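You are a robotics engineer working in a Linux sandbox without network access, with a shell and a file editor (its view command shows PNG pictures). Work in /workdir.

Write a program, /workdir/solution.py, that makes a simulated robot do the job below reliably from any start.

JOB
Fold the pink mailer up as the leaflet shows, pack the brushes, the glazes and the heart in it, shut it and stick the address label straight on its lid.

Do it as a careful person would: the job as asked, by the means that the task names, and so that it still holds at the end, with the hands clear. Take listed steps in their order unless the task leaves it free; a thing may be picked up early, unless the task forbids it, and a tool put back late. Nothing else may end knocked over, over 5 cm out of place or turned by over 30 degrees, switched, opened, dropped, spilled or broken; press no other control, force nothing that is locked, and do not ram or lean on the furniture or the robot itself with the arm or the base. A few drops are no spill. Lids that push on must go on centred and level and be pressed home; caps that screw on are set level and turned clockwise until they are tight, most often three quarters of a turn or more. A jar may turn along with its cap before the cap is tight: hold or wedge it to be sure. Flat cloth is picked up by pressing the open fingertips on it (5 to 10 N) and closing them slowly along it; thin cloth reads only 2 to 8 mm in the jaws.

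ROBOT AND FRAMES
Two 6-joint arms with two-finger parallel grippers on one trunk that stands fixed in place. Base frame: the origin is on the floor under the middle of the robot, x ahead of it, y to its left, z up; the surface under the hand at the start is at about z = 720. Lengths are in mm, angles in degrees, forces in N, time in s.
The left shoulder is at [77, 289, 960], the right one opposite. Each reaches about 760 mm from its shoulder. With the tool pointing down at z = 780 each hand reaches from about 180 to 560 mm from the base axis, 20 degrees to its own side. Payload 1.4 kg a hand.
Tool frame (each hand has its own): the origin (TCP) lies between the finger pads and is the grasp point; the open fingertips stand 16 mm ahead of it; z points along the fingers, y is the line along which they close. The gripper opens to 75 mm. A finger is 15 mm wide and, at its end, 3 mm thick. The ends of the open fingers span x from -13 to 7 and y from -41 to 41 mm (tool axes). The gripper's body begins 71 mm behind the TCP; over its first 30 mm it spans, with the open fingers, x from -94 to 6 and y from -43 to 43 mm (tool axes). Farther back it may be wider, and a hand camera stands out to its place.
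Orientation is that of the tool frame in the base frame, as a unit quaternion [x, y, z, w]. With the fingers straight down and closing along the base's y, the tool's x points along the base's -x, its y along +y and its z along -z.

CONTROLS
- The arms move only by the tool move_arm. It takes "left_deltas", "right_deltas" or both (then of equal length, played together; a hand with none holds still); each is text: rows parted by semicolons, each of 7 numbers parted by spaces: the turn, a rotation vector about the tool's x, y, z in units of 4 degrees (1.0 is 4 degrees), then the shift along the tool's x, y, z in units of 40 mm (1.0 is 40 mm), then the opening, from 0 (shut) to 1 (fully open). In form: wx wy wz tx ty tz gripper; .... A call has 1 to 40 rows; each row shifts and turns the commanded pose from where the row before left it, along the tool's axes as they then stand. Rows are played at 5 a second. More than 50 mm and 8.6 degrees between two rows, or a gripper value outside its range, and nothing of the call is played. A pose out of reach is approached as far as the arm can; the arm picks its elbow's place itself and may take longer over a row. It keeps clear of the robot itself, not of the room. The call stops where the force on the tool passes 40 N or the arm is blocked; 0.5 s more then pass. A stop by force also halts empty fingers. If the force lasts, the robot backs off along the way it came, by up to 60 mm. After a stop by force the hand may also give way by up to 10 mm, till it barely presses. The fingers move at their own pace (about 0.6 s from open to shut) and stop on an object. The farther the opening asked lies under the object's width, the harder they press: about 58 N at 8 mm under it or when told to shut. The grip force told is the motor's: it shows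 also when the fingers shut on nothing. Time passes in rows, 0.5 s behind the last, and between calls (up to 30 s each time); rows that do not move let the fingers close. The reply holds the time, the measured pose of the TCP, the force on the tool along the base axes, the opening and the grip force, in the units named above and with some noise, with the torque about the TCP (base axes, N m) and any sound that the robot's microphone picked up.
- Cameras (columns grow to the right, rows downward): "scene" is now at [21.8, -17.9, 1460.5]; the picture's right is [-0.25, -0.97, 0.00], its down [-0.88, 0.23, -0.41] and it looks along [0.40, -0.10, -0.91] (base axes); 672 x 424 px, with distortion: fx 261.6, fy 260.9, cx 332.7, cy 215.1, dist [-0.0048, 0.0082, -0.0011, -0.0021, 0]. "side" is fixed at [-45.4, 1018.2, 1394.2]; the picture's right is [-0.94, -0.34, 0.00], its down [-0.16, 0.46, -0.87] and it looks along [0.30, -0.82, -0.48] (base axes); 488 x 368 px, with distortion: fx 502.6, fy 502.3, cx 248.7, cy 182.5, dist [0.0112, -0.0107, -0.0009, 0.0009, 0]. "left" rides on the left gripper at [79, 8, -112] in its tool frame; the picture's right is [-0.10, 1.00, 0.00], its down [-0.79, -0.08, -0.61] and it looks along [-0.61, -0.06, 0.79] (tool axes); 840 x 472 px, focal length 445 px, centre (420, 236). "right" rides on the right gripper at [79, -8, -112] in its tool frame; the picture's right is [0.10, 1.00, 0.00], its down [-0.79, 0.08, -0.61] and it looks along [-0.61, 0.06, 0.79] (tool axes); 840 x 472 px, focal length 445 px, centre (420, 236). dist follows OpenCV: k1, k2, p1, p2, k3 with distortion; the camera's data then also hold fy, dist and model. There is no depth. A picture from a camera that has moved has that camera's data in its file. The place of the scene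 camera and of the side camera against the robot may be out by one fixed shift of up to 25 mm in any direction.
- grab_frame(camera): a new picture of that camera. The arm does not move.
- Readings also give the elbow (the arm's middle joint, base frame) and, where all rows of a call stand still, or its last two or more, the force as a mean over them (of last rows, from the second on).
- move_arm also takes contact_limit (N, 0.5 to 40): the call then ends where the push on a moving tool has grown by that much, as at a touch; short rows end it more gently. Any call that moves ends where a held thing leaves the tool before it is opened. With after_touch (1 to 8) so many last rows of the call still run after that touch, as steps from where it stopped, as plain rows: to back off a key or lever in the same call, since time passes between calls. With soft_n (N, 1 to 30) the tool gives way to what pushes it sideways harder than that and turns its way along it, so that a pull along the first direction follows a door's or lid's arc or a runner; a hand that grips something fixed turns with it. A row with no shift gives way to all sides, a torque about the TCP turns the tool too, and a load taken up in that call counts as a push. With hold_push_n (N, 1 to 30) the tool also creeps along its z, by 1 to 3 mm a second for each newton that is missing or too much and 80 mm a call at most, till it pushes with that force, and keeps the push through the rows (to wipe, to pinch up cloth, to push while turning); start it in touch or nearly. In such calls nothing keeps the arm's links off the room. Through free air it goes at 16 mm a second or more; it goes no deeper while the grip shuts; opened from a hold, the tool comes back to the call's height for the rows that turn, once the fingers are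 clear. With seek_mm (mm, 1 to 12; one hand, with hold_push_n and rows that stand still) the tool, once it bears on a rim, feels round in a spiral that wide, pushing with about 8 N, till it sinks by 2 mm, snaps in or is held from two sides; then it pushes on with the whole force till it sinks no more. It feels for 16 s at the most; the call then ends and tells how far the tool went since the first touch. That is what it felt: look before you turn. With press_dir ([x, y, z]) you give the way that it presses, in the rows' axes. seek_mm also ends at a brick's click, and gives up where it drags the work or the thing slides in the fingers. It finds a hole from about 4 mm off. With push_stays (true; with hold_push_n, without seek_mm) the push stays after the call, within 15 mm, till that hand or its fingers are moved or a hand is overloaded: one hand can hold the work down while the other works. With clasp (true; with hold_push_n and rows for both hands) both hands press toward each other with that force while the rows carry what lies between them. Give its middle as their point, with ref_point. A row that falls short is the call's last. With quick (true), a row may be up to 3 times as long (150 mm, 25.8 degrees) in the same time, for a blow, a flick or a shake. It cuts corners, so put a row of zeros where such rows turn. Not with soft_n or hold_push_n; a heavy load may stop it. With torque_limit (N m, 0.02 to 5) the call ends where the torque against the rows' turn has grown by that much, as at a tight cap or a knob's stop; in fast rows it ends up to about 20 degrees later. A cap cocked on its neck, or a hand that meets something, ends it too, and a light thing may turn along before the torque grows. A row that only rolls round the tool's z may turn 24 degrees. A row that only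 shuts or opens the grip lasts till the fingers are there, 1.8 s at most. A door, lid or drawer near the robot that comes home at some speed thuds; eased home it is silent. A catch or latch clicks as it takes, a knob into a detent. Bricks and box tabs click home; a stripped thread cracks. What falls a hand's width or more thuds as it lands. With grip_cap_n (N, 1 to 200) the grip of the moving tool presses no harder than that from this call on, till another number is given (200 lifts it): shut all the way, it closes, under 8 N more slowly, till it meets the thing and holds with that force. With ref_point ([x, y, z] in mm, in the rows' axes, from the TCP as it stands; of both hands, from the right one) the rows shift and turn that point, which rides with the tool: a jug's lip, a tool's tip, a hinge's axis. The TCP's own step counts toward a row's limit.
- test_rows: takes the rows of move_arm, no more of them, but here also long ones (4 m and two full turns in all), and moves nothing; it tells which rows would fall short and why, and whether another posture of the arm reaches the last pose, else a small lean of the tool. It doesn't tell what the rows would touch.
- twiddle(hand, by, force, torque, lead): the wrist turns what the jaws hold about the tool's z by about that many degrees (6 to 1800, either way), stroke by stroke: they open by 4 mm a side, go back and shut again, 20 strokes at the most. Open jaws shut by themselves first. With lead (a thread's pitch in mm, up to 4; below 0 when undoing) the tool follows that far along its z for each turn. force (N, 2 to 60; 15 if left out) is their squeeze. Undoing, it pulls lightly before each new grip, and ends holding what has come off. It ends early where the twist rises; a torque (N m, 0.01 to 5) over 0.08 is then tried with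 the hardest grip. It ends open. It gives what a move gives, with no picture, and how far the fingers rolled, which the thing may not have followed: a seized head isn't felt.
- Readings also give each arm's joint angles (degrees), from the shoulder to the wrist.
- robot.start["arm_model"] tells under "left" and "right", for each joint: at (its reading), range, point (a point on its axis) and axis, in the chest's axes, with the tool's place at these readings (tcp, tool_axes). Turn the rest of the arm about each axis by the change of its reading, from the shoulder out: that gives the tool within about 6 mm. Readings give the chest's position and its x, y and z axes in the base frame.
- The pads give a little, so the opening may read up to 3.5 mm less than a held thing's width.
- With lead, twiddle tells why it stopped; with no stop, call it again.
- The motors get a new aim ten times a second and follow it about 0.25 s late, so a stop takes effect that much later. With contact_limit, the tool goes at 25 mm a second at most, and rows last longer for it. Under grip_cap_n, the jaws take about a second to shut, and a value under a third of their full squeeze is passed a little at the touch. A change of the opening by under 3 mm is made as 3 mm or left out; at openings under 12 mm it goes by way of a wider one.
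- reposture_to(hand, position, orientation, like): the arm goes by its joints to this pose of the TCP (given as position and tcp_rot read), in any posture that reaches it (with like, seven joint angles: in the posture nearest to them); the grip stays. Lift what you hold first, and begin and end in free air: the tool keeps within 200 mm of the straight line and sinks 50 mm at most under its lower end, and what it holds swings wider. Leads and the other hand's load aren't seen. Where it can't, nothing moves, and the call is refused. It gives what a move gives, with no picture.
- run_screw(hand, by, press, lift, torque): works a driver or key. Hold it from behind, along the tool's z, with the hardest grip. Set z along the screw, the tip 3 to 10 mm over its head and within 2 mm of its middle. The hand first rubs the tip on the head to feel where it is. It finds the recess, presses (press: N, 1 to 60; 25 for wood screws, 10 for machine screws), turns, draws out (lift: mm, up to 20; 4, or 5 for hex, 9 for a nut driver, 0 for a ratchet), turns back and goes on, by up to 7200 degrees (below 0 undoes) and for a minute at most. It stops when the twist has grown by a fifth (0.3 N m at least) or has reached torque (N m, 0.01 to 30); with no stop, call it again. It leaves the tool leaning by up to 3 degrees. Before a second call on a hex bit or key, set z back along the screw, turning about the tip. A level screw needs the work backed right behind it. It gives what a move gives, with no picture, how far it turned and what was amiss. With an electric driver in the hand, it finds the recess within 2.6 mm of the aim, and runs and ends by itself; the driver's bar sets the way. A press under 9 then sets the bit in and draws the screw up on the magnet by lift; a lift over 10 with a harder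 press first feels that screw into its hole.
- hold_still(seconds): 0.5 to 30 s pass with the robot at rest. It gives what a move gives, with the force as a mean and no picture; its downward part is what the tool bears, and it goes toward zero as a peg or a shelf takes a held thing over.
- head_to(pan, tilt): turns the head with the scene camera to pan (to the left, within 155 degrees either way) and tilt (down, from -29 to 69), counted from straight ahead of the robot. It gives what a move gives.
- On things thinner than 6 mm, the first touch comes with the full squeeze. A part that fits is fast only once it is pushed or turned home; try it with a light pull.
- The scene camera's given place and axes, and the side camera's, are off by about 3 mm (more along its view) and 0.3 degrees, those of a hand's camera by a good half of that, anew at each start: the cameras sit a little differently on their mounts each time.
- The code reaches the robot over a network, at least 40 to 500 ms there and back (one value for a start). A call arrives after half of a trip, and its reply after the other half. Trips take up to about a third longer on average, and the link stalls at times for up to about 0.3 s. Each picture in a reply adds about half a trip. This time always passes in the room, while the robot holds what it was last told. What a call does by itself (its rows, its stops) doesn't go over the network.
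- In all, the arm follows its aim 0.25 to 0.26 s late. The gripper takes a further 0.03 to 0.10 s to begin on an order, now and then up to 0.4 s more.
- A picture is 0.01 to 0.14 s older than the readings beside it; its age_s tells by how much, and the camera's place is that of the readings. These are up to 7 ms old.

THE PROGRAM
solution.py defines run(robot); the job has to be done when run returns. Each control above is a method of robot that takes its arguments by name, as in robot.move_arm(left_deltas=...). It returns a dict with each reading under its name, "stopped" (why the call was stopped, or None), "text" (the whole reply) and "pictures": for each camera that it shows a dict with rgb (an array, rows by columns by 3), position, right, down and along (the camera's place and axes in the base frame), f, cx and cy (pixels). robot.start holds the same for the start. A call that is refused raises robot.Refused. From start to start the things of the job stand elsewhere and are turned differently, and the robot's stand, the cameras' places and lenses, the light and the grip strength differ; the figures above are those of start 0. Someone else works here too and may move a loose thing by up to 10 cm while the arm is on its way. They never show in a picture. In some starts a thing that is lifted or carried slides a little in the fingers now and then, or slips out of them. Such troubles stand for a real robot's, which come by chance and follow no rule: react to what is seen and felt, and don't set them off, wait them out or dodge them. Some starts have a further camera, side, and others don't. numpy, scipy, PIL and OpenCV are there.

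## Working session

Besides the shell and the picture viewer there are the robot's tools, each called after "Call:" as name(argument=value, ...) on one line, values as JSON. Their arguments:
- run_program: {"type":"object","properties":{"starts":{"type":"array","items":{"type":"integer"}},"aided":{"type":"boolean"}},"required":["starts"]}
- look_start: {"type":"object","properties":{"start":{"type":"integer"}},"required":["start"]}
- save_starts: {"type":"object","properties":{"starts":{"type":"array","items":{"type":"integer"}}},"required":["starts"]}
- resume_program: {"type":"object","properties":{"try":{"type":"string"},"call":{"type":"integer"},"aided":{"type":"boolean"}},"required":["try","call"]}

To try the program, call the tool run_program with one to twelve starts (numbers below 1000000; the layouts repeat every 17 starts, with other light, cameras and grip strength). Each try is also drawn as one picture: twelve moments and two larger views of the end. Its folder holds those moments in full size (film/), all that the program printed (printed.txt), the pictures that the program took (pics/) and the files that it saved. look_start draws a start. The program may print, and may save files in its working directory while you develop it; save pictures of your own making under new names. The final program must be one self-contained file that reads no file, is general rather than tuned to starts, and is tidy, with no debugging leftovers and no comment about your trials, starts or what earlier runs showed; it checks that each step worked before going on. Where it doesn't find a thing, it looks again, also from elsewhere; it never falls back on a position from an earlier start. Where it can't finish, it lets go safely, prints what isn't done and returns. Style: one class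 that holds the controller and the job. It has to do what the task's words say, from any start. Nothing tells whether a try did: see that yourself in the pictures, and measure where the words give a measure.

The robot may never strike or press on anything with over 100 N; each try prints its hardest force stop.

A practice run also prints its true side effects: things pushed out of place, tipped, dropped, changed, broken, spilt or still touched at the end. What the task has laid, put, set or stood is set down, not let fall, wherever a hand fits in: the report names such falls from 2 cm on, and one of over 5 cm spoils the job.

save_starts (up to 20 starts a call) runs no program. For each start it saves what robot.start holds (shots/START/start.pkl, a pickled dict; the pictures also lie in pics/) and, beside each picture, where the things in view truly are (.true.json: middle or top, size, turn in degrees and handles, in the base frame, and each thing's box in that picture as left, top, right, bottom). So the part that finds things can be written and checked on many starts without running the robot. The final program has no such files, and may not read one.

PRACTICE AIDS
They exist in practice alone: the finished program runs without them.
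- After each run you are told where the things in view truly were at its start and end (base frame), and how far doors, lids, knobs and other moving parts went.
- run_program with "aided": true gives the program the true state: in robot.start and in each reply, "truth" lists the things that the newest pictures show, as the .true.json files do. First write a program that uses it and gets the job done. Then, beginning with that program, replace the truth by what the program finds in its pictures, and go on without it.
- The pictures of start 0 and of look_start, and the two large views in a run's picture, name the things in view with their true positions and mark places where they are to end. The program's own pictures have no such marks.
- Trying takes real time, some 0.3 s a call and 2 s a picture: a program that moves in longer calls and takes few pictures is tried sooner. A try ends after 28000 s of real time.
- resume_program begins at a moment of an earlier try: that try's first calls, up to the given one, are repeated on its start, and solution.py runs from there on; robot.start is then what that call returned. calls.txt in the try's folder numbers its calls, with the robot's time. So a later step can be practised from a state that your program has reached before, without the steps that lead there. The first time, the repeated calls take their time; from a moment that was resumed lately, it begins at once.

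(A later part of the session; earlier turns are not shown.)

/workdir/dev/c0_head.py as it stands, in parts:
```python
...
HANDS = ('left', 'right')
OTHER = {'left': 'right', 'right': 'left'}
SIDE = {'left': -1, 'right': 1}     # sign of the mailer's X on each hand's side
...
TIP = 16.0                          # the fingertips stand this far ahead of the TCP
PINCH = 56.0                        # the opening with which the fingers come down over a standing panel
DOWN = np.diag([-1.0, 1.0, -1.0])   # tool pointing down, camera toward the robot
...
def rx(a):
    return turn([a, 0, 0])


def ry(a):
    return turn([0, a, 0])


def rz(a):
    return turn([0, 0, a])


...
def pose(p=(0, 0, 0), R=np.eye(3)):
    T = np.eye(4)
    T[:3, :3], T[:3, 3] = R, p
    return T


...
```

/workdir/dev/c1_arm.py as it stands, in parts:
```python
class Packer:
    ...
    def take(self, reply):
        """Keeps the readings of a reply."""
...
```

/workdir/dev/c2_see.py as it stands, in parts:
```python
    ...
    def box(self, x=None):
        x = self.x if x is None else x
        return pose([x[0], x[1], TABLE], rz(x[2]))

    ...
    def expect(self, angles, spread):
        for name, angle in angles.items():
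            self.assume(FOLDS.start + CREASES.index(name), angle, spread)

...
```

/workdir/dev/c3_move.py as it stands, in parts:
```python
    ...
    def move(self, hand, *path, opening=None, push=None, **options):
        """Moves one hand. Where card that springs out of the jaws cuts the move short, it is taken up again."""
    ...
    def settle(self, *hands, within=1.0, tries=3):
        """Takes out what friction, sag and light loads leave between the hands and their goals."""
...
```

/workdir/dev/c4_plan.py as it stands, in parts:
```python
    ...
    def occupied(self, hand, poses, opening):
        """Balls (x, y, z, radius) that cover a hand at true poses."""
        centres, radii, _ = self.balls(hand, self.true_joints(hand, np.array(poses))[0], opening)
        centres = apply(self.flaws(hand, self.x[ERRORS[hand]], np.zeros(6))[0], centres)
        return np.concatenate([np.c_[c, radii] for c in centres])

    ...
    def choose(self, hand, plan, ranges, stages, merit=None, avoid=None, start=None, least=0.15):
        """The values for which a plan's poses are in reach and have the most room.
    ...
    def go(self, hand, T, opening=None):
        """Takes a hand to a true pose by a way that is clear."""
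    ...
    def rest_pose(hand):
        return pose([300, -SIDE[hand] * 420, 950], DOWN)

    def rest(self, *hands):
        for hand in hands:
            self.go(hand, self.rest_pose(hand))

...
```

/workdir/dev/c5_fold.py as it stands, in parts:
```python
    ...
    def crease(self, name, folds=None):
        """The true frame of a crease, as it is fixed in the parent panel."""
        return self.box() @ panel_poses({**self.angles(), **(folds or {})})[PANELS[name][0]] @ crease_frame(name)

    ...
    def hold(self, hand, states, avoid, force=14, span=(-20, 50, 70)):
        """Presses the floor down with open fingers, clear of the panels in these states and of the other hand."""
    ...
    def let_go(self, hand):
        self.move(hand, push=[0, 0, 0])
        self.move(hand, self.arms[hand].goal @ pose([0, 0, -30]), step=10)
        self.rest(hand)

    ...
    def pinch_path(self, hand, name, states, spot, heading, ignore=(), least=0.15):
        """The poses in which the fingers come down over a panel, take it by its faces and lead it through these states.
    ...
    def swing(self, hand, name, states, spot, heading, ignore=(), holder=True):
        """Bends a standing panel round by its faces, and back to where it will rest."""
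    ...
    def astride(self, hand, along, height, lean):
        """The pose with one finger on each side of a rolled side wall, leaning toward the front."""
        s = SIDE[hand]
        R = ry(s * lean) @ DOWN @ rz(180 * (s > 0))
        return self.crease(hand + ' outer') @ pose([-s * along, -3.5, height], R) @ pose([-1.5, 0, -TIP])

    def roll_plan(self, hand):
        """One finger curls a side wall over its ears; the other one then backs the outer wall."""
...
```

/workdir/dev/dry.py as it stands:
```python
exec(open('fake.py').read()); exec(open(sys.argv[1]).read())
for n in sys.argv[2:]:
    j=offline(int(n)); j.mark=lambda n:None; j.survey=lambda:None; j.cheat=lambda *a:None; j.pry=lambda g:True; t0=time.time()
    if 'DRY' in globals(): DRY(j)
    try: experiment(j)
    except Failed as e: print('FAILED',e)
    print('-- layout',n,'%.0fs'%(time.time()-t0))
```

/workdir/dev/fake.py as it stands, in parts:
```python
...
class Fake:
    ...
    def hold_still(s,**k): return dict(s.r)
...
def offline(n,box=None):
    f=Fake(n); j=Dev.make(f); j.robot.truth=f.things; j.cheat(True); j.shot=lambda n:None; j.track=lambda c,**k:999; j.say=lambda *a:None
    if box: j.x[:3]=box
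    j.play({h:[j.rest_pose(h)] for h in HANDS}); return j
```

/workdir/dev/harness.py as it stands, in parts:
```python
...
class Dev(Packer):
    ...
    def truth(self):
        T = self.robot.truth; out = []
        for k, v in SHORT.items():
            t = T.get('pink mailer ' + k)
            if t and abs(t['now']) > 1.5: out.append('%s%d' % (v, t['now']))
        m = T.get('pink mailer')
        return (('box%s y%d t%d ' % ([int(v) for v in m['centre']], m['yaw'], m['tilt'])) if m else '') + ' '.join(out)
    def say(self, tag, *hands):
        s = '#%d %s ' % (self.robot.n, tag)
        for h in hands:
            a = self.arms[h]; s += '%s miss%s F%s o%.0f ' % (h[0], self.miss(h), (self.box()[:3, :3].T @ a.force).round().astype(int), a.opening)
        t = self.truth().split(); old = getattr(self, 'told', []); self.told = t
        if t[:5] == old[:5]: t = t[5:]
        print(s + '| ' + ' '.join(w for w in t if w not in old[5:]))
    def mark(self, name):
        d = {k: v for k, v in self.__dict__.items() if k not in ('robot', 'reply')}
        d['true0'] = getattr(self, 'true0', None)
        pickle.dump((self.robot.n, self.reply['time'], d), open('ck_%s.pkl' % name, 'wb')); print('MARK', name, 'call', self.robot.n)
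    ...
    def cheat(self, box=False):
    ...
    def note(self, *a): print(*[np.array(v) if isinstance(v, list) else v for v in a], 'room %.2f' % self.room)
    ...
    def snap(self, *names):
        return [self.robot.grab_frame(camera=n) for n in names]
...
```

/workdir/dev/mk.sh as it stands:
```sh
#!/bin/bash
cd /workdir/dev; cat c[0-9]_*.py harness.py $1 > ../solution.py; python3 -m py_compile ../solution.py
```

```bash
cd /workdir && cat dev/c5_fold.py; cat dev/e29.py
```

```text
    # ------------------------------------------------------------ folding

    def crease(self, name, folds=None):
        """The true frame of a crease, as it is fixed in the parent panel."""
        return self.box() @ panel_poses({**self.angles(), **(folds or {})})[PANELS[name][0]] @ crease_frame(name)

    @staticmethod
    def straddle(grip, inset, roll, opening):
        """The pose with one fingertip on the card, `inset` inside a crease, and the other one out over the panel."""
        R = ry(grip.lean) @ DOWN @ rz(180 * (grip.flip > 0))
        lowest = min(apply(pose(R=R), [(7, 0, TIP), (-4, 0, TIP)]), key=lambda p: p[2])
        foot = [grip.along, -inset, CARD / 2 + 2.5 * np.sin(np.radians(roll))]
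        return grip.frame @ pose(foot, rx(roll)) @ pose(np.array([0, opening / 2, 0]) - lowest, R)

    def pry_grip(self, hand, name):
        """Where along a crease, and how tilted, a hand can pry a panel up."""
        corners = apply(inverse(crease_frame(name)), [(*p, 0) for p in PANELS[name][3]])
        width = corners[:, 1].max()
        edge = corners[corners[:, 1] > width - 0.5, 0]
        ends = (edge.min() + 12, edge.max() - 12)
        if name == 'front':
            ends = (25, ends[1]) if hand == 'left' else (ends[0], -25)
        frame = self.crease(name)

        def grip(along, lean, flip, roll):
            return SimpleNamespace(hand=hand, frame=frame, width=width, along=along, lean=lean, flip=flip, roll=roll)

        def plan(*values):
            g = grip(*values)
            poses = [self.straddle(g, 5, roll, 75) for roll in (0, g.roll / 2, g.roll)]
            return [pose([0, 0, 65]) @ poses[0], *poses]

        own = [name] + [child for child in CREASES if PANELS[child][0] == name]
        ranges = [(ends[0], np.mean(ends), ends[1]), (-40, 0, 40), (-1, 0, 1), (32, 44, 44)]
        return grip(*self.choose(hand, plan, ranges, [dict(opening=75, touch='all', ignore=own)] * 4))

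    def finger(self, grip, which):
        """Where the pinning (1) or the working (-1) fingertip is, in the frame of the crease."""
        y = which * (1 if grip.flip > 0 else -1) * self.arms[grip.hand].opening / 2
        return apply(inverse(grip.frame) @ self.tool(grip.hand), [1.5, y, TIP])

    def rock(self, grip, inset, rolls, gap, load=1.0, lift=0.0, **options):
        """Rolls the hand about the pinning fingertip. `gap` is the jaws' width by then."""
        arm = self.arms[grip.hand]
        arm.bearing = np.array([1.5, (1 if grip.flip > 0 else -1) * gap / 2 * load, TIP])
        stages = np.linspace((rolls[0], arm.opening), (rolls[1], gap), 5)[1:]
        self.move(grip.hand, *[pose([0, 0, lift]) @ self.straddle(grip, inset, *stage) for stage in stages], **options)

    def land(self, grip, inset, roll, gap, force, load):
        """Sets the pinning fingertip down."""
        T = self.straddle(grip, inset, roll, gap)
        self.move(grip.hand, pose([0, 0, 5]) @ T, opening=gap, step=8, grip_cap_n=200)
        self.settle(grip.hand, tries=2)
        self.move(grip.hand, T, step=3)
        self.rock(grip, inset, (roll, roll), gap, load, push=[0, 0, -force])

    def take_off(self, grip, inset):
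        self.rock(grip, inset, (grip.roll, grip.roll), 75, opening=75, push=[0, 0, 0])
        self.rock(grip, inset, (grip.roll, 2), 75, lift=7)

    def pry(self, grip):
        """Lifts a panel that lies flat: the working finger feels its way to the edge and takes it along by friction."""
        hand, arm, gap = grip.hand, self.arms[grip.hand], grip.width + 7
        self.land(grip, 2, -2.5, gap, 4, 0)
        self.say('down', hand)
        self.rock(grip, 11, (-2.5, -2.5), gap, 0, push=-2.5 * grip.frame[:3, 1] - [0, 0, 4])
        self.say('swept', hand)
        inset = -self.finger(grip, 1)[1]
        self.rock(grip, inset, (-2.5, -2.5), gap, 0.4, push=[0, 0, -16])
        self.move(hand, opening=0, grip_cap_n=8)
        self.say('shut', hand)
        grip.frame = grip.frame @ pose([0, self.finger(grip, -1)[1] - grip.width, 0])
        gap, inset = arm.opening, -self.finger(grip, 1)[1]
        self.rock(grip, inset, (-2.5, grip.roll), gap)
        self.say('rolled', hand)
        held = arm.opening > max(gap - 15, 0.7 * grip.width)
        self.take_off(grip, inset)
        self.say('back', hand)
        return held

    def start_fold(self, hand, name):
        """Breaks a crease with one hand, so that the panel stands off the table."""
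        arm, grip = self.arms[hand], self.pry_grip(hand, name)
        self.note('pry', hand, name, [grip.along, grip.lean, grip.flip, grip.roll])
        self.go(hand, pose([0, 0, 65]) @ self.straddle(grip, 5, 0, 75), 75)
        self.loosen(2, 0.7)
        self.track([self.shot(hand)])
        grip.frame = self.crease(name)
        done = any(self.pry(grip) for _ in range(3))
        arm.bearing = np.array([1.5, 0, TIP])
        self.move(hand, pose([0, 0, 60]) @ arm.goal, step=10, grip_cap_n=200)
        self.expect({name: 15}, 4)
        self.say('off', hand)
        return done

    def hold(self, hand, states, avoid, force=14, span=(-20, 50, 70)):
        """Presses the floor down with open fingers, clear of the panels in these states and of the other hand."""
        opening = 60

        def plan(x, y, heading, lean):
            T = self.standing(rz(heading) @ tilted(lean, 0, 0), apply(self.box(), [x, y, CARD]))
            return [T @ pose([0, 0, -30])] + [T] * len(states)

        s = SIDE[hand]
        ranges = [np.sort(np.multiply(span, s)), (-35, 0, 35), (-150, 50 * s, 150), (-45, 10, 55)]
        stages = [dict(opening=opening)] + [dict(opening=opening, touch='all', folds=state) for state in states]
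        values = self.choose(hand, plan, ranges, stages, avoid=avoid)
        self.note('hold', hand, values)
        above, T = plan(*values)[:2]
        self.go(hand, above, opening)
        self.move(hand, T, step=6)
        self.move(hand, push=[0, 0, -force])
        self.say('held', hand)

    @staticmethod
    def standing(R, point):
        """The pose in which the lowest corner of the fingertips is on a point."""
        return pose(point - min(apply(pose(R=R), [(7, 0, TIP), (-4, 0, TIP)]), key=lambda p: p[2]), R)

    def let_go(self, hand):
        self.move(hand, push=[0, 0, 0])
        self.move(hand, self.arms[hand].goal @ pose([0, 0, -30]), step=10)
        self.rest(hand)

    def contact(self, name, state, stretch, depth=16, upper=False):
        """Where a panel can be pushed: under a stretch of its edge, with the fingertips up to `depth` from it."""
        frame = self.box() @ panel_poses({**self.angles(), **state})[name]
        R = frame[:3, :3] @ crease_frame(name)[:3, :3]
        return SimpleNamespace(name=name, state=state, depth=depth, out=R[:, 1], way=R[:, 2] * (-1 if upper else 1),
                               ends=apply(frame, [(*p, CARD * upper) for p in stretch]))

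    @staticmethod
    def touching(contact, share, R):
        """The pose in which the shut fingers, turned by R, touch a panel at a contact."""
        p = (SHUT_TIP - [1.5, 0, TIP]) @ R.T
        out, high = p @ contact.out, p @ contact.way
        edge = [1 - share, share] @ contact.ends
        lag = 14 if contact.way[2] < 0.5 else np.clip(edge[2] - TABLE - 6, 3, 14)
        depth = out[high > lag].min(initial=contact.depth)
        tip = edge - depth * contact.out - high[out <= depth + 1e-6].max(initial=0) * contact.way
        return pose(tip - R @ [1.5, 0, TIP] - np.clip(10 - depth, 0, 5) * contact.out, R), depth

    def push_plan(self, hand, contacts, liked, back=30, ignore=()):
        """The shut fingers push through these contacts and then give way again. `liked` are their first and last tilts."""
        def plan(share, twist, more, *tilts):
            poses = []
            for contact, part in zip(contacts, np.linspace(0, 1, len(contacts))):
                poses.append(self.touching(contact, share, tilted(*[1 - part, part] @ np.reshape(tilts, (2, 2)), twist + part * more))[0])
            near = pose(7 * contacts[0].out - contacts[0].way) @ poses[0]
            off = pose(-back * contacts[-1].way) @ poses[-1]
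            return [near @ pose([0, 0, -35]), near, *poses, off, off @ pose([0, 0, -35])]

        def merit(share, twist, more, *tilts):
            return (self.touching(contacts[0], share, tilted(*tilts[:2], twist))[1] + 2) / 7

        ranges = [(0, 0.5, 1), (-200, 30 * SIDE[hand], 200), (-90, 0, 90)]
        ranges += [(-65, v, 65) for x, y in liked for v in self.box()[:2, :2] @ [x, y]]
        stages = [dict(opening=0, touch='card', folds=c.state, ignore=[c.name, *ignore])
                  for c in (*contacts[:1] * 2, *contacts, *contacts[-1:] * 2)]
        return plan, ranges, stages, merit

    def push_over(self, hand, name, angles, stretch, liked, holder=True):
        """Pushes a raised panel over with shut fingers while the other hand holds the floor down."""
        states = [{name: angle} for angle in angles]
        plan, ranges, stages, merit = self.push_plan(hand, [self.contact(name, s, stretch) for s in states], liked)
        values = self.choose(hand, plan, ranges, stages, merit)
        self.note('push', hand, name, values)
        path = plan(*values)
        if holder:
            self.hold(OTHER[hand], states[::2], self.occupied(hand, path, 0), 20)
        self.go(hand, path[0], 0)
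        self.move(hand, path[1], step=6)
        self.settle(hand, tries=1)
        self.say('near', hand)
        for state, T in zip(states, path[2:-2]):
            contact = self.contact(name, state, stretch)
            slope = np.degrees(np.arcsin(np.clip(-T[:3, 2] @ contact.out, -1, 1)))
            bite = 4.0 * np.clip((70 - slope) / 30, 0, 1) * (state[name] < 70)
            self.move(hand, T, push=contact.way * spring(name, state[name]) / 45 - bite * contact.out, step=8)
            self.say('%d' % state[name], hand)
        self.move(hand, push=contact.way * 8)
        self.take(self.robot.hold_still(seconds=2))
        self.say('pressed', hand)
        self.move(hand, *path[-2:], push=[0, 0, 0], step=8)
        self.say('off', hand)

    def pinch_path(self, hand, name, states, spot, heading, ignore=(), least=0.15):
        """The poses in which the fingers come down over a panel, take it by its faces and lead it through these states.

        `spot` and `heading` are the ranges of the pads' place and of the fingers' direction in the flat blank.
        """
        frames = [state.get('box', self.box()) @ panel_poses({**self.angles(), **state})[name] for state in ({}, *states)]

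        def plan(u, v, angle, flip, askew, tipped):
            pads = pose([u, v, CARD / 2], rz(angle) @ ry(90) @ rz(90 if flip > 0 else -90))
            tool = pose([2, 0, 10 - TIP])
            over = frames[0] @ pads @ nudge([0, 0, 0, tipped, 0, askew]) @ tool
            return [over @ pose([0, 0, -45]), over] + [frame @ pads @ tool for frame in frames[1:]]

        stages = [dict(opening=PINCH)] * 2 + [
            dict(opening=CARD, touch='card', folds=state, ignore=[name, *ignore]) for state in states]
        values = self.choose(hand, plan, [*spot, heading, (-1, 0, 1), (-40, 0, 40), (-20, 0, 20)], stages, least=least)
        self.note('pinch', hand, name, values)
        return plan(*values)

    def pinch(self, hand, above, T, first):
        """Takes a panel between the fingers. Returns whether it is there."""
        self.go(hand, above, PINCH)
        self.move(hand, T, step=8)
        self.move(hand, first, opening=10, ramp=True, step=4, swing=6)
        self.settle(hand, tries=1)
        self.move(hand, opening=0)
        self.say('pinched', hand)
        return self.arms[hand].opening > 0.6

    def unpinch(self, hand):
        self.move(hand, opening=24, push=[0, 0, 0])
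        self.move(hand, self.arms[hand].goal @ pose([0, 0, -45]), step=10)

    def swing(self, hand, name, states, spot, heading, ignore=(), holder=True):
        """Bends a standing panel round by its faces, and back to where it will rest."""
        path = self.pinch_path(hand, name, states, spot, heading, ignore)
        if holder:
            self.hold(OTHER[hand], states[::2], self.occupied(hand, path, PINCH), span=(0, 90, 160))
        self.pinch(hand, *path[:3])
        for state, T in zip(states[1:], path[3:]):
            self.move(hand, T, step=8, swing=6)
            self.say('%d' % state[name], hand)
            if state[name] == max(other[name] for other in states):
                self.take(self.robot.hold_still(seconds=4))
                self.say('held', hand)
        self.unpinch(hand)
        self.expect({name: states[-1][name]}, 5)
        self.say('off', hand)

    @staticmethod
    def ear_handle(name):
        """Where, and from which direction, a back ear can be pinched."""
        s = SIDE[name.split()[0]]
        return [np.sort([133 * s, 136 * s, 139 * s]), (88, 96, 103)], np.sort([-30 * s, 15 * s, 70 * s]) + 90 + 90 * s

    def drag(self, hand, name, place):
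        """Moves the mailer by a standing panel."""
        states = [{'box': blend(self.box(), self.box(place), share)} for share in (0, 0.5, 1)]
        path = self.pinch_path(hand, name, states, *self.ear_handle(name))
        self.pinch(hand, *path[:3])
        self.x[BOX] = place
        self.move(hand, *path[3:], step=10, swing=3)
        self.settle(hand)
        self.say('dragged', hand)
        self.unpinch(hand)
        self.loosen(4, 2)

    def raise_back(self, hand):
        """Raises the back wall by one of its ears, in several goes, and then holds the mailer down by that ear."""
        name = hand + ' back ear'
        for go in range(5):
            now = self.angles()['back']
            for stroke in (66, 56, 46):
                goal = min(now + stroke, 87)
                angles = np.linspace(now, goal, 4)
                try:
                    path = self.pinch_path(hand, name, [{'back': a, name: 92} for a in angles], *self.ear_handle(name),
                                           least=0.15 if stroke == 46 else 0.7)
                    break
                except Failed:
                    if stroke == 46:
                        raise
            if go == 0:
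                self.hold(OTHER[hand], [{}, {'back': 45}, {'back': 90}], self.occupied(hand, path, PINCH), 10, (110, 150, 165))
            self.pinch(hand, *path[:3])
            self.move(hand, *path[3:], push=[0, 0, -2], step=6)
            self.say('raised %d' % goal, hand)
            if goal == 87:
                break
            rest = 0.6 * (goal - 14)
            share = (rest - now) / (goal - now) * 3
            self.move(hand, *path[:2 + int(share):-1], blend(*path[2 + int(share):][:2], share % 1), step=6)
            self.unpinch(hand)
            self.expect({'back': rest}, 3)
            self.say('let go', hand)
        self.move(hand, push=[0, 0, -12])
        self.expect({'back': 87}, 2)
        self.say('down', hand)
        self.let_go(OTHER[hand])

    def astride(self, hand, along, height, lean):
        """The pose with one finger on each side of a rolled side wall, leaning toward the front."""
        s = SIDE[hand]
        R = ry(s * lean) @ DOWN @ rz(180 * (s > 0))
        return self.crease(hand + ' outer') @ pose([-s * along, -3.5, height], R) @ pose([-1.5, 0, -TIP])

    def roll_plan(self, hand):
        """One finger curls a side wall over its ears; the other one then backs the outer wall."""
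        outer, top, inner = (f'{hand} {part}' for part in ('outer', 'top', 'inner'))
        frame, s, begun = self.crease(outer), SIDE[hand], self.angles()[inner]
        curl = [(0, 0, begun, 45), (20, 8, 22, 45), (42, 16, 26, 45), (65, 16, 32, 44), (84, 18, 38, 42),
                (84, 28, 62, 36), (86, 32, 90, 32), (89, 35, 114, 30), (90, 55, 123, 28)]
        states = [{outer: a, top: b, inner: c} for a, b, c, _ in curl]
        contacts = [self.contact(inner, state, [(229.3 * s, 50 * s), (229.3 * s, -50 * s)]) for state in states]
        spots = [apply(inverse(frame), c.ends.mean(0) - (61 - row[3]) * c.out) for c, row in zip(contacts, curl)]

        def layout(first_along, lean, last_lean, roll, most):
            for k, (_, y, z) in enumerate(spots):
                wall = CARD / 2 + 38 / np.tan(np.radians(max(curl[k][0], 1)))
                tilt = [roll, (2 * roll + most) / 3, (roll + 2 * most) / 3, most, most][k] if k < 5 else min(
                    most, np.degrees(np.arctan2(max(z - 42, 0), wall - y)))
                gap = (0, 0, 40, 70)[k] if k < 4 else min(75, (wall - y) / np.cos(np.radians(tilt)))
                R = rx(-tilt) @ ry(s * np.interp(k, (0, 5), (lean, last_lean))) @ DOWN @ rz(180 * (s > 0))
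                along = -s * np.interp(k, (0, 4), (first_along, 26))
                tip = pose([along, y, z], R) @ pose([-1.5, 0, -TIP])
                if k < 3:
                    tip = inverse(frame) @ self.touching(contacts[k], 0.5 + along / 100, frame[:3, :3] @ R)[0]
                yield frame @ pose(rx(-tilt)[:, 1] * gap / 2) @ tip, gap

        def plan(*values):
            poses = [T for T, _ in layout(*values)]
            near = pose(8 * contacts[0].out) @ poses[0]
            return [near @ pose([0, 0, -35]), near, *poses]

        own = [outer, top, inner, hand + ' front ear', hand + ' back ear']
        stages = [dict(opening=gap, touch='card', folds=state, ignore=own) for state, gap in zip(
            [states[0]] * 2 + states, (0, 0, 0, 0, 40, 70, 66, 52, 38, 25, 10))]
        ranges = [(-10, 20, 30), (-30, 10, 45), (15, 38, 48), (15, 45, 52), (50, 58, 62)]
        values = self.choose(hand, plan, ranges, stages)
        self.note('roll', hand, values)
        return plan(*values), [gap for _, gap in layout(*values)], contacts

    def roll(self, hand):
        path, gaps, contacts = self.roll_plan(hand)
        self.go(hand, path[0], 0)
        self.move(hand, path[1], step=6)
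        self.settle(hand, tries=1)
        for k, (T, gap, contact) in enumerate(zip(path[2:], gaps, contacts)):
            push = contact.way * (0.5, 1, 1, 0.5, 0.3, 1, 1.5, 1, 0)[k] - contact.out * (2, 1, 0, 0, 0, 0, 0, 0, 0)[k]
            self.move(hand, T, opening=gap * (k < 8), ramp=True, push=push, step=7, firm=False)
            self.say('roll %d' % k, hand)
        self.take(self.robot.hold_still(seconds=0.5))
        self.say('squeezed', hand)

    def seat(self, hand):
        """Slides down over a rolled wall, presses its ridge with the body of the hand and kneads the tabs home."""
        arm, clicks = self.arms[hand], 0
        self.move(hand, opening=15, firm=False)
        self.move(hand, self.astride(hand, 26, 22, 45), push=[0, 0, -6], step=4, swing=2, firm=False)
        self.say('mid', hand)
        self.move(hand, self.astride(hand, 28, 10, 47), step=3, firm=False)
        self.say('deep', hand)
        arm.bearing = np.array([6, 0, -55.0])
        self.move(hand, push=[0, 0, -18], firm=False)
        self.say('pressed', hand)
        after = 2
        for _ in range(10):
            for opening in (0, 13):
                self.move(hand, opening=opening, firm=False)
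                clicks += self.reply['text'].count('click')
                self.say('knead', hand)
            after -= clicks > 0
            if after < 0:
                break
        return clicks > 0
CK='/workdir/runs/040_start8/ck_tray.pkl'
def experiment(j):
    j.WHY=0.6; j.snap('scene'); j.cheat(True)
    for h in HANDS:
        s=SIDE[h]; n=h+' wing'
        j.swing(h,n,[{n:a} for a in (20,50,80,110,140,110,82)],[np.sort([s*120,s*124,s*128]),(185,196,202)],np.sort([-90-s*-10,-90-s*30,-90-s*80]))
        j.rest(h); j.let_go(OTHER[h]); j.snap('scene'); j.cheat(True); print(j.truth())
    j.mark('wings')
    j.swing('right','flap',[{'flap':a,'lid':b} for a,b in ((20,0),(50,-10),(80,-20),(110,-32),(138,-42),(110,-30),(80,-18))],[(-50,0,50),(272,276,280)],(-130,-90,-50))
    j.rest('right'); j.let_go('left'); j.snap('scene'); j.cheat(True); print(j.truth()); j.mark('flap')
TRAY={'front':89,'back':89,**{h+' '+p:90 for h in HANDS for p in ('front ear','back ear','outer','top','inner')}}
def DRY(j): j.expect(TRAY,1); j.x[:3]=383,-9,-104
```

```bash
cd /workdir/dev && python3 - <<'E'
import re
s=open('c5_fold.py').read()
s=s.replace("def swing(self, hand, name, states, spot, heading, ignore=(), holder=True):","def swing(self, hand, name, states, spot, heading, ignore=(), span=(0, 90, 160)):")
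s=s.replace("""        if holder:
            self.hold(OTHER[hand], states[::2], self.occupied(hand, path, PINCH), span=(0, 90, 160))""","""        if span:
            self.hold(OTHER[hand], states[::2], self.occupied(hand, path, PINCH), span=span)""")
open('c5_fold.py','w').write(s)
E
cat > e29.py <<'E'
CK='/workdir/runs/040_start8/ck_tray.pkl'
def experiment(j):
    j.WHY=0.6; j.snap('scene'); j.cheat(True)
    for h in HANDS:
        s=SIDE[h]; n=h+' wing'
        j.swing(h,n,[{n:a,'flap':-30*(a>100)} for a in (0,40,80,110,145,110,85)],[np.sort([s*122,s*127,s*131]),(195,204,208)],np.sort([-90+10*s,-90-25*s,-90-70*s]),span=(-20,50,70))
        j.rest(h); j.let_go(OTHER[h]); j.snap('scene'); j.cheat(True); print(j.truth())
    j.mark('wings')
    j.swing('right','flap',[{'flap':a,'lid':b} for a,b in ((0,0),(40,-10),(80,-20),(110,-32),(138,-42),(110,-30),(80,-18))],[(-50,0,50),(272,276,280)],(-130,-90,-50),span=(-20,50,70))
    j.rest('right'); j.let_go('left'); j.snap('scene'); j.cheat(True); print(j.truth()); j.mark('flap')
TRAY={'front':89,'back':89,**{h+' '+p:90 for h in HANDS for p in ('front ear','back ear','outer','top','inner')}}
def DRY(j): j.expect(TRAY,1); j.x[:3]=383,-9,-104
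E
python3 dry.py e29.py 8 2>&1 | grep -v '^#' | cut -c1-220
```

```text
pinch left left wing [-126.7  204.6  -48.6   -0.1   -1.2    0.1] room 1.04
  why right [64.   0.8 72.9 54.2] room -0.15 0: c-0.1 right inner; 1: c-0.1 table?; 2: c-0.1 table?; 3: c-0.1 table?; 4: c-0.1 table?
FAILED no room right
-- layout 8 6s
```

```bash
cd /workdir/dev && python3 - <<'E'
s=open('c5_fold.py').read()
s=s.replace("""    def astride(self, hand, along, height, lean):
        \"\"\"The pose with one finger on each side of a rolled side wall, leaning toward the front.\"\"\"
        s = SIDE[hand]
        R = ry(s * lean) @ DOWN @ rz(180 * (s > 0))
        return self.crease(hand + ' outer') @ pose([-s * along, -3.5, height], R) @ pose([-1.5, 0, -TIP])
""","""    def astride(self, hand, along, height, lean, flip=-1):
        \"\"\"The pose with one finger on each side of a rolled side wall, leaning toward the front.\"\"\"
        s = SIDE[hand]
        R = ry(s * lean) @ DOWN @ rz(180 * (s * flip < 0))
        return self.crease(hand + ' outer') @ pose([-s * along, -3.5, height], R) @ pose([-1.5, 0, -TIP])

    def steady(self, hand, states=({},), avoid=None):
        \"\"\"Holds the tray by a side wall, clear of the panels in these states and of the other hand.\"\"\"
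        def plan(along, lean, flip):
            T = self.astride(hand, along, 42, lean, flip)
            return [pose([0, 0, 40]) @ T] + [T] * (1 + len(states))

        wall = [f'{hand} {part}' for part in ('outer', 'top', 'inner', 'front ear', 'back ear')]
        stages = [dict(opening=44)] * 2 + [dict(opening=10, folds=state, ignore=wall) for state in states]
        values = self.choose(hand, plan, [(-42, -15, 35), (-40, 10, 50), (-1, -0.3, 1)], stages, avoid=avoid)
        self.note('steady', hand, values)
        above, T = plan(*values)[:2]
        self.go(hand, above, 44)
        self.move(hand, T, step=8)
        self.settle(hand, tries=2)
        self.move(hand, opening=0, grip_cap_n=200)
        self.move(hand, push=[0, 0, -4])
        self.say('steadied', hand)

    def release(self, hand):
        self.move(hand, opening=44, push=[0, 0, 0], firm=False)
        self.move(hand, pose([0, 0, 45]) @ self.arms[hand].goal, step=10)
""")
s=s.replace("""        if span:
            self.hold(OTHER[hand], states[::2], self.occupied(hand, path, PINCH), span=span)""","""        if span:
            self.hold(OTHER[hand], states[::2], self.occupied(hand, path, PINCH), span=span)
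        else:
            self.steady(OTHER[hand], states[::2], self.occupied(hand, path, PINCH))""")
open('c5_fold.py','w').write(s)
s=open('e29.py').read()
s=s.replace("span=(-20,50,70)","span=None").replace("j.let_go(OTHER[h])","j.release(OTHER[h]); j.rest(OTHER[h])").replace("j.let_go('left')","j.release('left'); j.rest('left')")
open('e29.py','w').write(s)
E
python3 dry.py e29.py 8 2>&1 | grep -v '^#' | cut -c1-220
```

```text
pinch left left wing [-126.7  204.6  -48.6   -0.1   -1.2    0.1] room 1.04
  why right [  6.4 -34.7  -0. ] room -0.46 0: lim-4 [20 69 49 91 70 28] c-0.5 table?; 1: lim1 [20 73 50 86 70 28] c-0.4 arm; 2: lim1 [20 73 50 86 70 28] c-0.4 arm; 3: lim1 [20 73 50 86 70 28] c-0.4 arm; 4: lim1 [20 73 50
FAILED no room right
-- layout 8 5s
```

```bash
cd /workdir/dev && python3 - <<'E'
s=open('c5_fold.py').read()
s=s.replace("""        else:
            self.steady(OTHER[hand], states[::2], self.occupied(hand, path, PINCH))
""","")
s=s.replace("[(-42, -15, 35), (-40, 10, 50), (-1, -0.3, 1)]","[(-42, -30, 35), (-40, 30, 50), (-1, -0.3, 1)]")
open('c5_fold.py','w').write(s)
s=open('e29.py').read()
s=s.replace("        j.swing(h,n,","        j.steady(OTHER[h]); j.swing(h,n,").replace("    j.swing('right','flap'","    j.steady('left'); j.swing('right','flap'")
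open('e29.py','w').write(s)
E
python3 dry.py e29.py 8 2>&1 | grep -v '^#' | cut -c1-260
```

```text
steady right [-23.5  18.3  -0.2] room 1.11
  why left [-126.6  207.8  -91.6   -0.1    5.9   -2.2] room -1.05 1: c-0.4 flap; 2: c-1.0 flap; 3: c-0.9 flap; 4: c-1.0 flap; 5: c-0.6 flap; 6: c-1.0 arm; 7: c-0.6 flap; 8: c-0.9 flap
FAILED no room left
-- layout 8 4s
```

```bash
cd /workdir/dev && python3 - <<'E'
s=open('c5_fold.py').read()
a=s.index("    def steady(self"); b=s.index("    def release(self")
s=s[:a]+'''    def steady(self, hand, states=({},), avoid=None):
        """Holds the tray down from outside, with the sloping backs of the fingers on a side wall."""
        s = SIDE[hand]

        def plan(along, heading, lean):
            T = self.box() @ pose([s * 94.7, along, 65], rz(90 - 90 * s + heading) @ ry(lean) @ DOWN) @ pose([14, 0, -4.5])
            return [pose([0, 0, 30]) @ T] + [T] * len(states)

        wall = [f'{hand} {part}' for part in ('outer', 'top', 'inner', 'front ear', 'back ear')]
        stages = [dict(opening=30)] + [dict(opening=30, folds=state, ignore=wall) for state in states]
        values = self.choose(hand, plan, [(-25, -10, 25), (-35, 0, 35), (38, 45, 48)], stages, avoid=avoid)
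        self.note('steady', hand, values)
        above, T = plan(*values)[:2]
        self.go(hand, above, 30)
        self.move(hand, pose([0, 0, 4]) @ T, step=8)
        self.settle(hand, tries=2)
        self.move(hand, T, push=[0, 0, -11])
        self.say('steadied', hand)

'''+s[b:]
s=s.replace("""        self.move(hand, opening=44, push=[0, 0, 0], firm=False)
        self.move(hand, pose([0, 0, 45]) @ self.arms[hand].goal, step=10)""","""        self.move(hand, push=[0, 0, 0])
        self.move(hand, pose([0, 0, 35]) @ self.arms[hand].goal, step=10)""")
open('c5_fold.py','w').write(s)
E
python3 dry.py e29.py 8 2>&1 | grep -v '^#' | cut -c1-260
```

```text
steady right [-12.2  12.1  45.1] room 1.05
  why left [-125.2  202.4  -37.9   -0.3    2.8   -0.7] room 0.47 6: c0.5 arm
pinch left left wing [-125.2  202.4  -37.9   -0.3    2.8   -0.7] room 0.47
box[375, -1, 721] y-76 t0 
steady left [-20.4   6.8  45.1] room 1.14
  why right [ 126.8  206.4 -112.6    0.1   -4.1   -1.7] room -0.12 2: c-0.0 flap; 3: c-0.1 flap; 4: c-0.1 flap; 5: c0.6 flap; 6: c-0.1 flap; 7: c0.6 flap; 8: c0.0 flap
FAILED no room right
-- layout 8 7s
```

```bash
cd /workdir/dev && cat > t1.py <<'E'
exec(open('fake.py').read())
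TRAY={'front':89,'back':89,**{h+' '+p:90 for h in HANDS for p in ('front ear','back ear','outer','top','inner')}}
for box in ((383,-9,-104),(383,0,-90),(350,0,-90)):
  for lid in (0,-20,-35):
    out=[]
    for h in HANDS:
        j=offline(8); j.say=lambda *a:None; j.note=lambda *a:None; j.why=lambda *a:None
        j.expect(TRAY,1); j.x[:3]=box
        for k in HANDS: j.arms[k].goal=j.rest_pose(k)
        s=SIDE[h]; n=h+' wing'
        j.go=lambda hand,T,o=None:(setattr(j.arms[hand],'goal',T),setattr(j.arms[hand],'grip',o/75)); j.move=lambda hand,T=None,**k:setattr(j.arms[hand],'goal',T); j.settle=lambda *a,**k:None
        j.steady(OTHER[h])
        j.note=lambda *a:out.append(np.round(a[-1][:4]))
        try: j.pinch_path(h,n,[{n:a,'lid':lid*a/145} for a in (0,40,80,110,145)],[np.sort([s*122,s*127,s*131]),(185,200,208)],np.sort([-90,-90-45*s,-90-90*s]))
        except Failed: pass
        out.append('%.2f'%j.room)
    print(box,lid,*out)
E
python3 t1.py
```

```text
(383, -9, -104) 0 -0.14 -0.24
(383, -9, -104) -20 -0.32 -0.81
(383, -9, -104) -35 -2.65 -3.59
(383, 0, -90) 0 -0.12 -0.17
(383, 0, -90) -20 -2.51 -2.51
(383, 0, -90) -35 -3.71 -3.76
(350, 0, -90) 0 -0.14 -0.17
(350, 0, -90) -20 -0.78 -0.85
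(350, 0, -90) -35 -3.50 -3.50
```

```bash
cd /workdir/dev && python3 - <<'E'
s=open('c5_fold.py').read()
a=s.index("    def steady(self"); b=s.index("    def roll_plan(self")
s=s[:a]+s[b:]
s=s.replace("def hold(self, hand, states, avoid, force=14, span=(-20, 50, 70)):","def hold(self, hand, states, avoid, force=14, span=(-20, 50, 70), opening=60):").replace("""        opening = 60

        def plan(x, y, heading, lean):""","""        def plan(x, y, heading, lean):""")
s=s.replace("return [T @ pose([0, 0, -30])] + [T] * len(states)","return [pose([0, 0, 30]) @ T] + [T] * len(states)")
s=s.replace("self.move(hand, self.arms[hand].goal @ pose([0, 0, -30]), step=10)\n        self.rest(hand)","self.move(hand, pose([0, 0, 30]) @ self.arms[hand].goal, step=10)\n        self.rest(hand)")
open('c5_fold.py','w').write(s)
E
cat > c6_lid.py <<'E'

    # ------------------------------------------------------------ the lid

    def fold_wing(self, hand):
        """One finger curls a wing forward; the other one then backs the lid, and the two overfold the crease."""
        s, name = SIDE[hand], hand + ' wing'
        frame = self.crease(name) @ pose(R=rz(90 * s))      # x to the right, y up the lid, z toward the tray
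        # The wing's angle, the front fingertip's place outside the crease and before the lid, the opening.
        curl = [(0, 36, -14, 20), (10, 36, 12, 30), (35, 30, 34, 45), (60, 19, 42, 55), (90, 0, 40, 52),
                (112, -15, 32, 42), (132, -26, 25, 30), (152, -30, 17, 19.5)]

        def plan(height, lean, askew):
            R = rx(-90) @ rz(90 - 90 * s + askew) @ ry(lean) @ DOWN
            poses = [frame @ pose([s * out, 122 + height, ahead - gap / 2], R) @ pose([-7, 0, -TIP])
                     for _, out, ahead, gap in curl]
            return [pose(frame[:3, :3] @ [s * 30, 30, -5]) @ poses[0], *poses, pose(frame[:3, :3] @ [s * 50, 20, 0]) @ poses[3]]

        stages = [dict(opening=gap, touch='card', folds={name: angle}, ignore=[name, 'lid'])
                  for angle, _, _, gap in (curl[0], *curl, curl[3])]
        values = self.choose(hand, plan, [(58, 64, 72), (42, 55, 70), (-4, 0, 4)], stages)
        self.note('wing', hand, values)
        path = plan(*values)
        self.hold(OTHER[hand], [{}, {name: 90}, {name: 150}], self.occupied(hand, path, 50), 12, (-10, 25, 60), 30)
        self.go(hand, path[0], curl[0][3])
        for T, (angle, _, _, gap) in zip(path[1:], curl):
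            self.move(hand, T, opening=gap, ramp=True, push=frame[:3, 0] * -s * 1.5 * (angle > 50), step=7, firm=False)
            if angle == 0:
                self.settle(hand, tries=1)
            self.say('wing %d' % angle, hand)
        self.take(self.robot.hold_still(seconds=3))
        self.say('held', hand)
        self.snap('scene', 'side')
        for k in (6, 5, 4):
            self.move(hand, path[1 + k], opening=curl[k][3], ramp=True, push=[0, 0, 0], step=10, firm=False)
        self.move(hand, path[-1], step=12)
        self.expect({name: 90}, 5)
        self.say('off', hand)
E
cat > e29.py <<'E'
CK='/workdir/runs/040_start8/ck_tray.pkl'
def experiment(j):
    j.WHY=0.6; j.snap('scene'); j.cheat(True)
    for h in HANDS:
        j.fold_wing(h)
        j.rest(h); j.let_go(OTHER[h]); j.snap('scene'); j.cheat(True); print(j.truth())
    j.mark('wings')
TRAY={'front':89,'back':89,**{h+' '+p:90 for h in HANDS for p in ('front ear','back ear','outer','top','inner')}}
def DRY(j): j.expect(TRAY,1); j.x[:3]=383,-9,-104
E
cat > t1.py <<'E'
exec(open('fake.py').read())
j=offline(8); j.expect({'back':90},1); j.x[:3]=0,0,0
for h in HANDS: print((j.crease(h+' wing') @ pose(R=rz(90 * SIDE[h]))).round(1))
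E
python3 t1.py; python3 dry.py e29.py 8 2>&1 | grep -v '^#' | cut -c1-260
```

```text
[[  1.    0.    0.  -87.7]
 [  0.    0.   -1.   59. ]
 [  0.    1.    0.  662.2]
 [  0.    0.    0.    1. ]]
[[  1.    0.    0.   87.7]
 [  0.    0.   -1.   59. ]
 [  0.    1.    0.  662.2]
 [  0.    0.    0.    1. ]]
wing left [63.7 51.1  1.6] room 1.04
hold right [ 30.   -7.  -19.8  31.1] room 0.91
box[375, -1, 721] y-76 t0 
  why right [64.1 46.6  4. ] room 0.02 6: lim3 [  7  28 124  11  45 114]; 7: lim1 [  9  28 124   9  45 117]; 8: lim0 [  9  29 123   9  45 117]
FAILED no room right
-- layout 8 12s
```

```bash
cd /workdir/dev && python3 - <<'E'
s=open('c6_lid.py').read()
s=s.replace("pose([s * out, 122 + height, ahead - gap / 2], R) @ pose([-7, 0, -TIP])","pose([s * out, 122 + height, ahead], R) @ pose([-7, s * gap / 2, -TIP])")
s=s.replace("rz(90 - 90 * s + askew)","rz(90 - 90 * s + s * askew)").replace("(-4, 0, 4)]","(-4, 2, 18)]")
open('c6_lid.py','w').write(s)
E
python3 dry.py e29.py 8 2>&1 | grep -v '^#' | cut -c1-260; bash mk.sh e29.py
```

```text
wing left [63.7 54.2 -2.2] room 1.05
hold right [ 30.   -7.  -19.8  31.1] room 0.91
box[375, -1, 721] y-76 t0 
wing right [64.5 52.2  9.8] room 1.05
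hold left [-20.7 -11.1  -9.   29. ] room 0.92
box[375, -1, 721] y-76 t0 
-- layout 8 16s
```

Call:
resume_program(try="040_start8", call=346, aided=true)

```text
start 8: the program ran to its end; ended at 815 s after 51 calls; force stops 0; side effects: none; picture: runs/041_start8/film.png
truly, at the start (base frame, mm): pink mailer middle [375.0, -1.0, 721.0], turned -76.0 degrees; brushes middle [533.0, 399.0, 738.0], turned -58.0 degrees; pink mailer inside top [379.0, 0.0, 723.0], turned -76.0 degrees; glazes middle [471.0, 357.0, 739.0], turned -53.0 degrees; heart middle [419.0, 298.0, 738.0], turned -62.0 degrees; address label middle [413.0, -312.0, 795.0], turned -116.0 degrees; label feeder middle [453.0, -332.0, 757.0], turned -116.0 degrees; pink mailer left inner wall middle [326.0, 192.0, 721.0], turned to 0.0 degrees (shut 90.0, open 0.0); pink mailer left wall top middle [334.0, 159.0, 721.0], turned to -0.0 degrees (shut 90.0, open 0.0); pink mailer left outer wall middle [343.0, 125.0, 721.0], turned to -0.0 degrees (shut 90.0, open 0.0); pink mailer left back ear middle [432.0, 139.0, 721.0], turned to 0.0 degrees (shut 90.0, open 0.0); pink mailer left front ear middle [259.0, 94.0, 721.0], turned to -0.0 degrees (shut 90.0, open 0.0); goods board middle [471.0, 357.0, 725.0], turned -56.0 degrees; pink mailer right inner wall middle [425.0, -194.0, 721.0], turned to 0.0 degrees (shut 90.0, open 0.0); pink mailer right front ear middle [319.0, -140.0, 721.0], turned to -0.0 degrees (shut 90.0, open 0.0); pink mailer left lid wing middle [523.0, 151.0, 721.0], turned to 0.0 degrees (shut 90.0, open 0.0)
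truly, at the end (base frame, mm): pink mailer middle [383.0, -9.0, 721.0], turned -103.0 degrees; brushes middle [533.0, 399.0, 738.0], turned -58.0 degrees; pink mailer inside top [387.0, -10.0, 723.0], turned -103.0 degrees; glazes middle [471.0, 357.0, 739.0], turned -53.0 degrees; heart middle [419.0, 298.0, 738.0], turned -62.0 degrees; address label middle [420.0, -294.0, 795.0], turned -170.0 degrees; label feeder middle [453.0, -332.0, 757.0], turned -116.0 degrees; goods board middle [471.0, 357.0, 725.0], turned -56.0 degrees; pink mailer right lid wing middle [398.0, -103.0, 843.0], turned to 87.1 degrees (shut 90.0, open 0.0); pink mailer right wall top middle [361.0, -102.0, 785.0], turned to 88.9 degrees (shut 90.0, open 0.0); pink mailer right outer wall middle [361.0, -105.0, 753.0], turned to 89.6 degrees (shut 90.0, open 0.0); pink mailer right inner wall middle [362.0, -98.0, 754.0], turned to 90.5 degrees (shut 90.0, open 0.0); pink mailer left front ear middle [373.0, 91.0, 752.0], turned to 89.5 degrees (shut 90.0, open 0.0); pink mailer left wall top middle [405.0, 83.0, 784.0], turned to 91.7 degrees (shut 90.0, open 0.0); pink mailer left lid wing middle [438.0, 69.0, 843.0], turned to 85.6 degrees (shut 90.0, open 0.0); pink mailer left outer wall middle [406.0, 87.0, 753.0], turned to 89.6 degrees (shut 90.0, open 0.0)
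truly, parts that move: pink mailer left inner wall turns from 90 (shut) to 0 (open) degrees: 0 at the start, 0 to 87.7 on the way, 87.7 at the end; pink mailer left wall top turns from 90 (shut) to 0 (open) degrees: -0 at the start, -0 to 91.8 on the way, 91.7 at the end; pink mailer left outer wall turns from 90 (shut) to 0 (open) degrees: -0 at the start, -0 to 89.6 on the way, 89.6 at the end; pink mailer left back ear turns from 90 (shut) to 0 (open) degrees: 0 at the start, 0 to 0 on the way, 0 at the end; pink mailer left front ear turns from 90 (shut) to 0 (open) degrees: -0 at the start, -0 to 89.5 on the way, 89.5 at the end; pink mailer right inner wall turns from 90 (shut) to 0 (open) degrees: 0 at the start, 0 to 135.5 on the way, 90.5 at the end; pink mailer right front ear turns from 90 (shut) to 0 (open) degrees: -0 at the start, -0 to 154.3 on the way, 89.5 at the end; pink mailer left lid wing turns from 90 (shut) to 0 (open) degrees: 0 at the start, -0.6 to 149.7 on the way, 85.6 at the end
wing left [63.9 54.  -0.8] room 1.04
hold right [ 30.2   1.2 -16.8  35.9] room 1.16
#350 held r miss[ 1.7  0.5 -0.5] F[ 1 -1 16] o28 | box[384, -9, 721] y-104 t0 F89 B89 lt91 li87 ro89 ri90
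#353 wing 0 l miss[ -3.9  -8.3 -20.2] F[ 0  0 -3] o20 | box[384, -9, 721] y-105 t0
#354 wing 10 l miss[ -1.4  -2.6 -18.9] F[-1  5 -2] o30 | B91 lw17
#355 wing 35 l miss[ -1.9  -2.2 -16.5] F[-3  4 -1] o45 | box[383, -9, 721] y-104 t0 lw43
#356 wing 60 l miss[  0.6  -6.8 -13.7] F[-3  2 -1] o55 | lw66
#357 wing 90 l miss[  1.4 -12.1 -14.7] F[-2  2  0] o52 | lw90
#358 wing 112 l miss[  0.3 -11.7 -14.8] F[-3  3 -2] o42 | lw110
#359 wing 132 l miss[ -2.7  -7.4 -14.2] F[-4  2  0] o30 | B90 lw129
#360 wing 152 l miss[ -3.6  -5.3 -13.1] F[-2 -3 -1] o18 | B91 lw149
#361 held l miss[ -2.6  -5.  -12.9] F[-3 -2  0] o18 | 
#367 off l miss[ 4.4 -7.  -9.2] F[1 1 0] o52 | B90 rt88 lw85
box[382, -9, 721] y-104 t0 F89 B90 lfe89 rfe89 rbe89 lo89 lt91 li87 ro89 rt88 ri90 lw85
wing right [63.7 52.7  8.8] room 1.04
hold left [-25.3   3.2  -9.4  38.5] room 0.91
#375 held l miss[ -0.2 -11.2  -3.9] F[-2 -8 27] o30 | 
#378 wing 0 r miss[ 1.5 -0.2 -2.9] F[ 1  2 -1] o20 | 
#379 wing 10 r miss[ 2.3  5.7 -2.2] F[ 0  3 -1] o30 | B91 rw7
#380 wing 35 r miss[ 5.6 10.3 -3.2] F[ 3  3 -2] o44 | rw27
#381 wing 60 r miss[ 2.6  4.4 -2.6] F[ 2  1 -2] o55 | rw58
#382 wing 90 r miss[ 1.9 -0.2 -0.6] F[ 2 -1  1] o52 | L1 rw88
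#383 wing 112 r miss[ 1.7 -1.7 -1.8] F[ 2 -1  1] o42 | B90 rw112
#384 wing 132 r miss[ 1.9 -1.1 -1.5] F[ 2 -1  0] o30 | rw132
#385 wing 152 r miss[ 2.2  0.9 -1. ] F[ 2 -3  1] o18 | rw152
#386 held r miss[ 1.3  0.6 -0.8] F[ 3 -2 -1] o18 | 
#392 off r miss[-1.1  0.9 -1.5] F[-1  1  0] o52 | rw87
box[383, -9, 721] y-103 t0 F89 B90 lfe89 rfe89 rbe89 lo89 lt91 li87 ro89 rt88 ri90 lw85 rw87
MARK wings call 397
```

```bash
cd /workdir
grep -n '^  !' runs/03[6-9]*/printed.txt runs/04*/printed.txt | cut -c1-200; grep -n -i 'out of reach\|left the tool' -r runs/03[4-9]*/calls.txt runs/04*/calls.txt | head -5 | cut -c1-250; ls runs/041_start8/pics | head -30
```

```text
runs/036_start8/printed.txt:1:  !250 ['left hand out of reach, approached as far as the arm can: row 1 (row 1: the']
runs/036_start8/printed.txt:10:  !255 ['stopped in row 2 (left hand): the held thing left the tool; the commanded p']
runs/036_start8/printed.txt:11:  !256 ['stopped in row 3 (left hand): the held thing left the tool; the commanded p']
runs/038_start8/printed.txt:11:  !284 ['heard: click, click']
runs/039_start8/printed.txt:22:  !315 ['stopped in row 1 (right hand): the force on the tool passed its limit at 54']
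runs/040_start8/printed.txt:29:  !333 ['heard: click, click']
409_scene.json
409_scene.png
410_scene.json
410_scene.png
425_scene.json
425_scene.png
426_side.json
426_side.png
435_scene.json
435_scene.png
450_scene.json
450_scene.png
451_side.json
451_side.png
460_scene.json
460_scene.png
```

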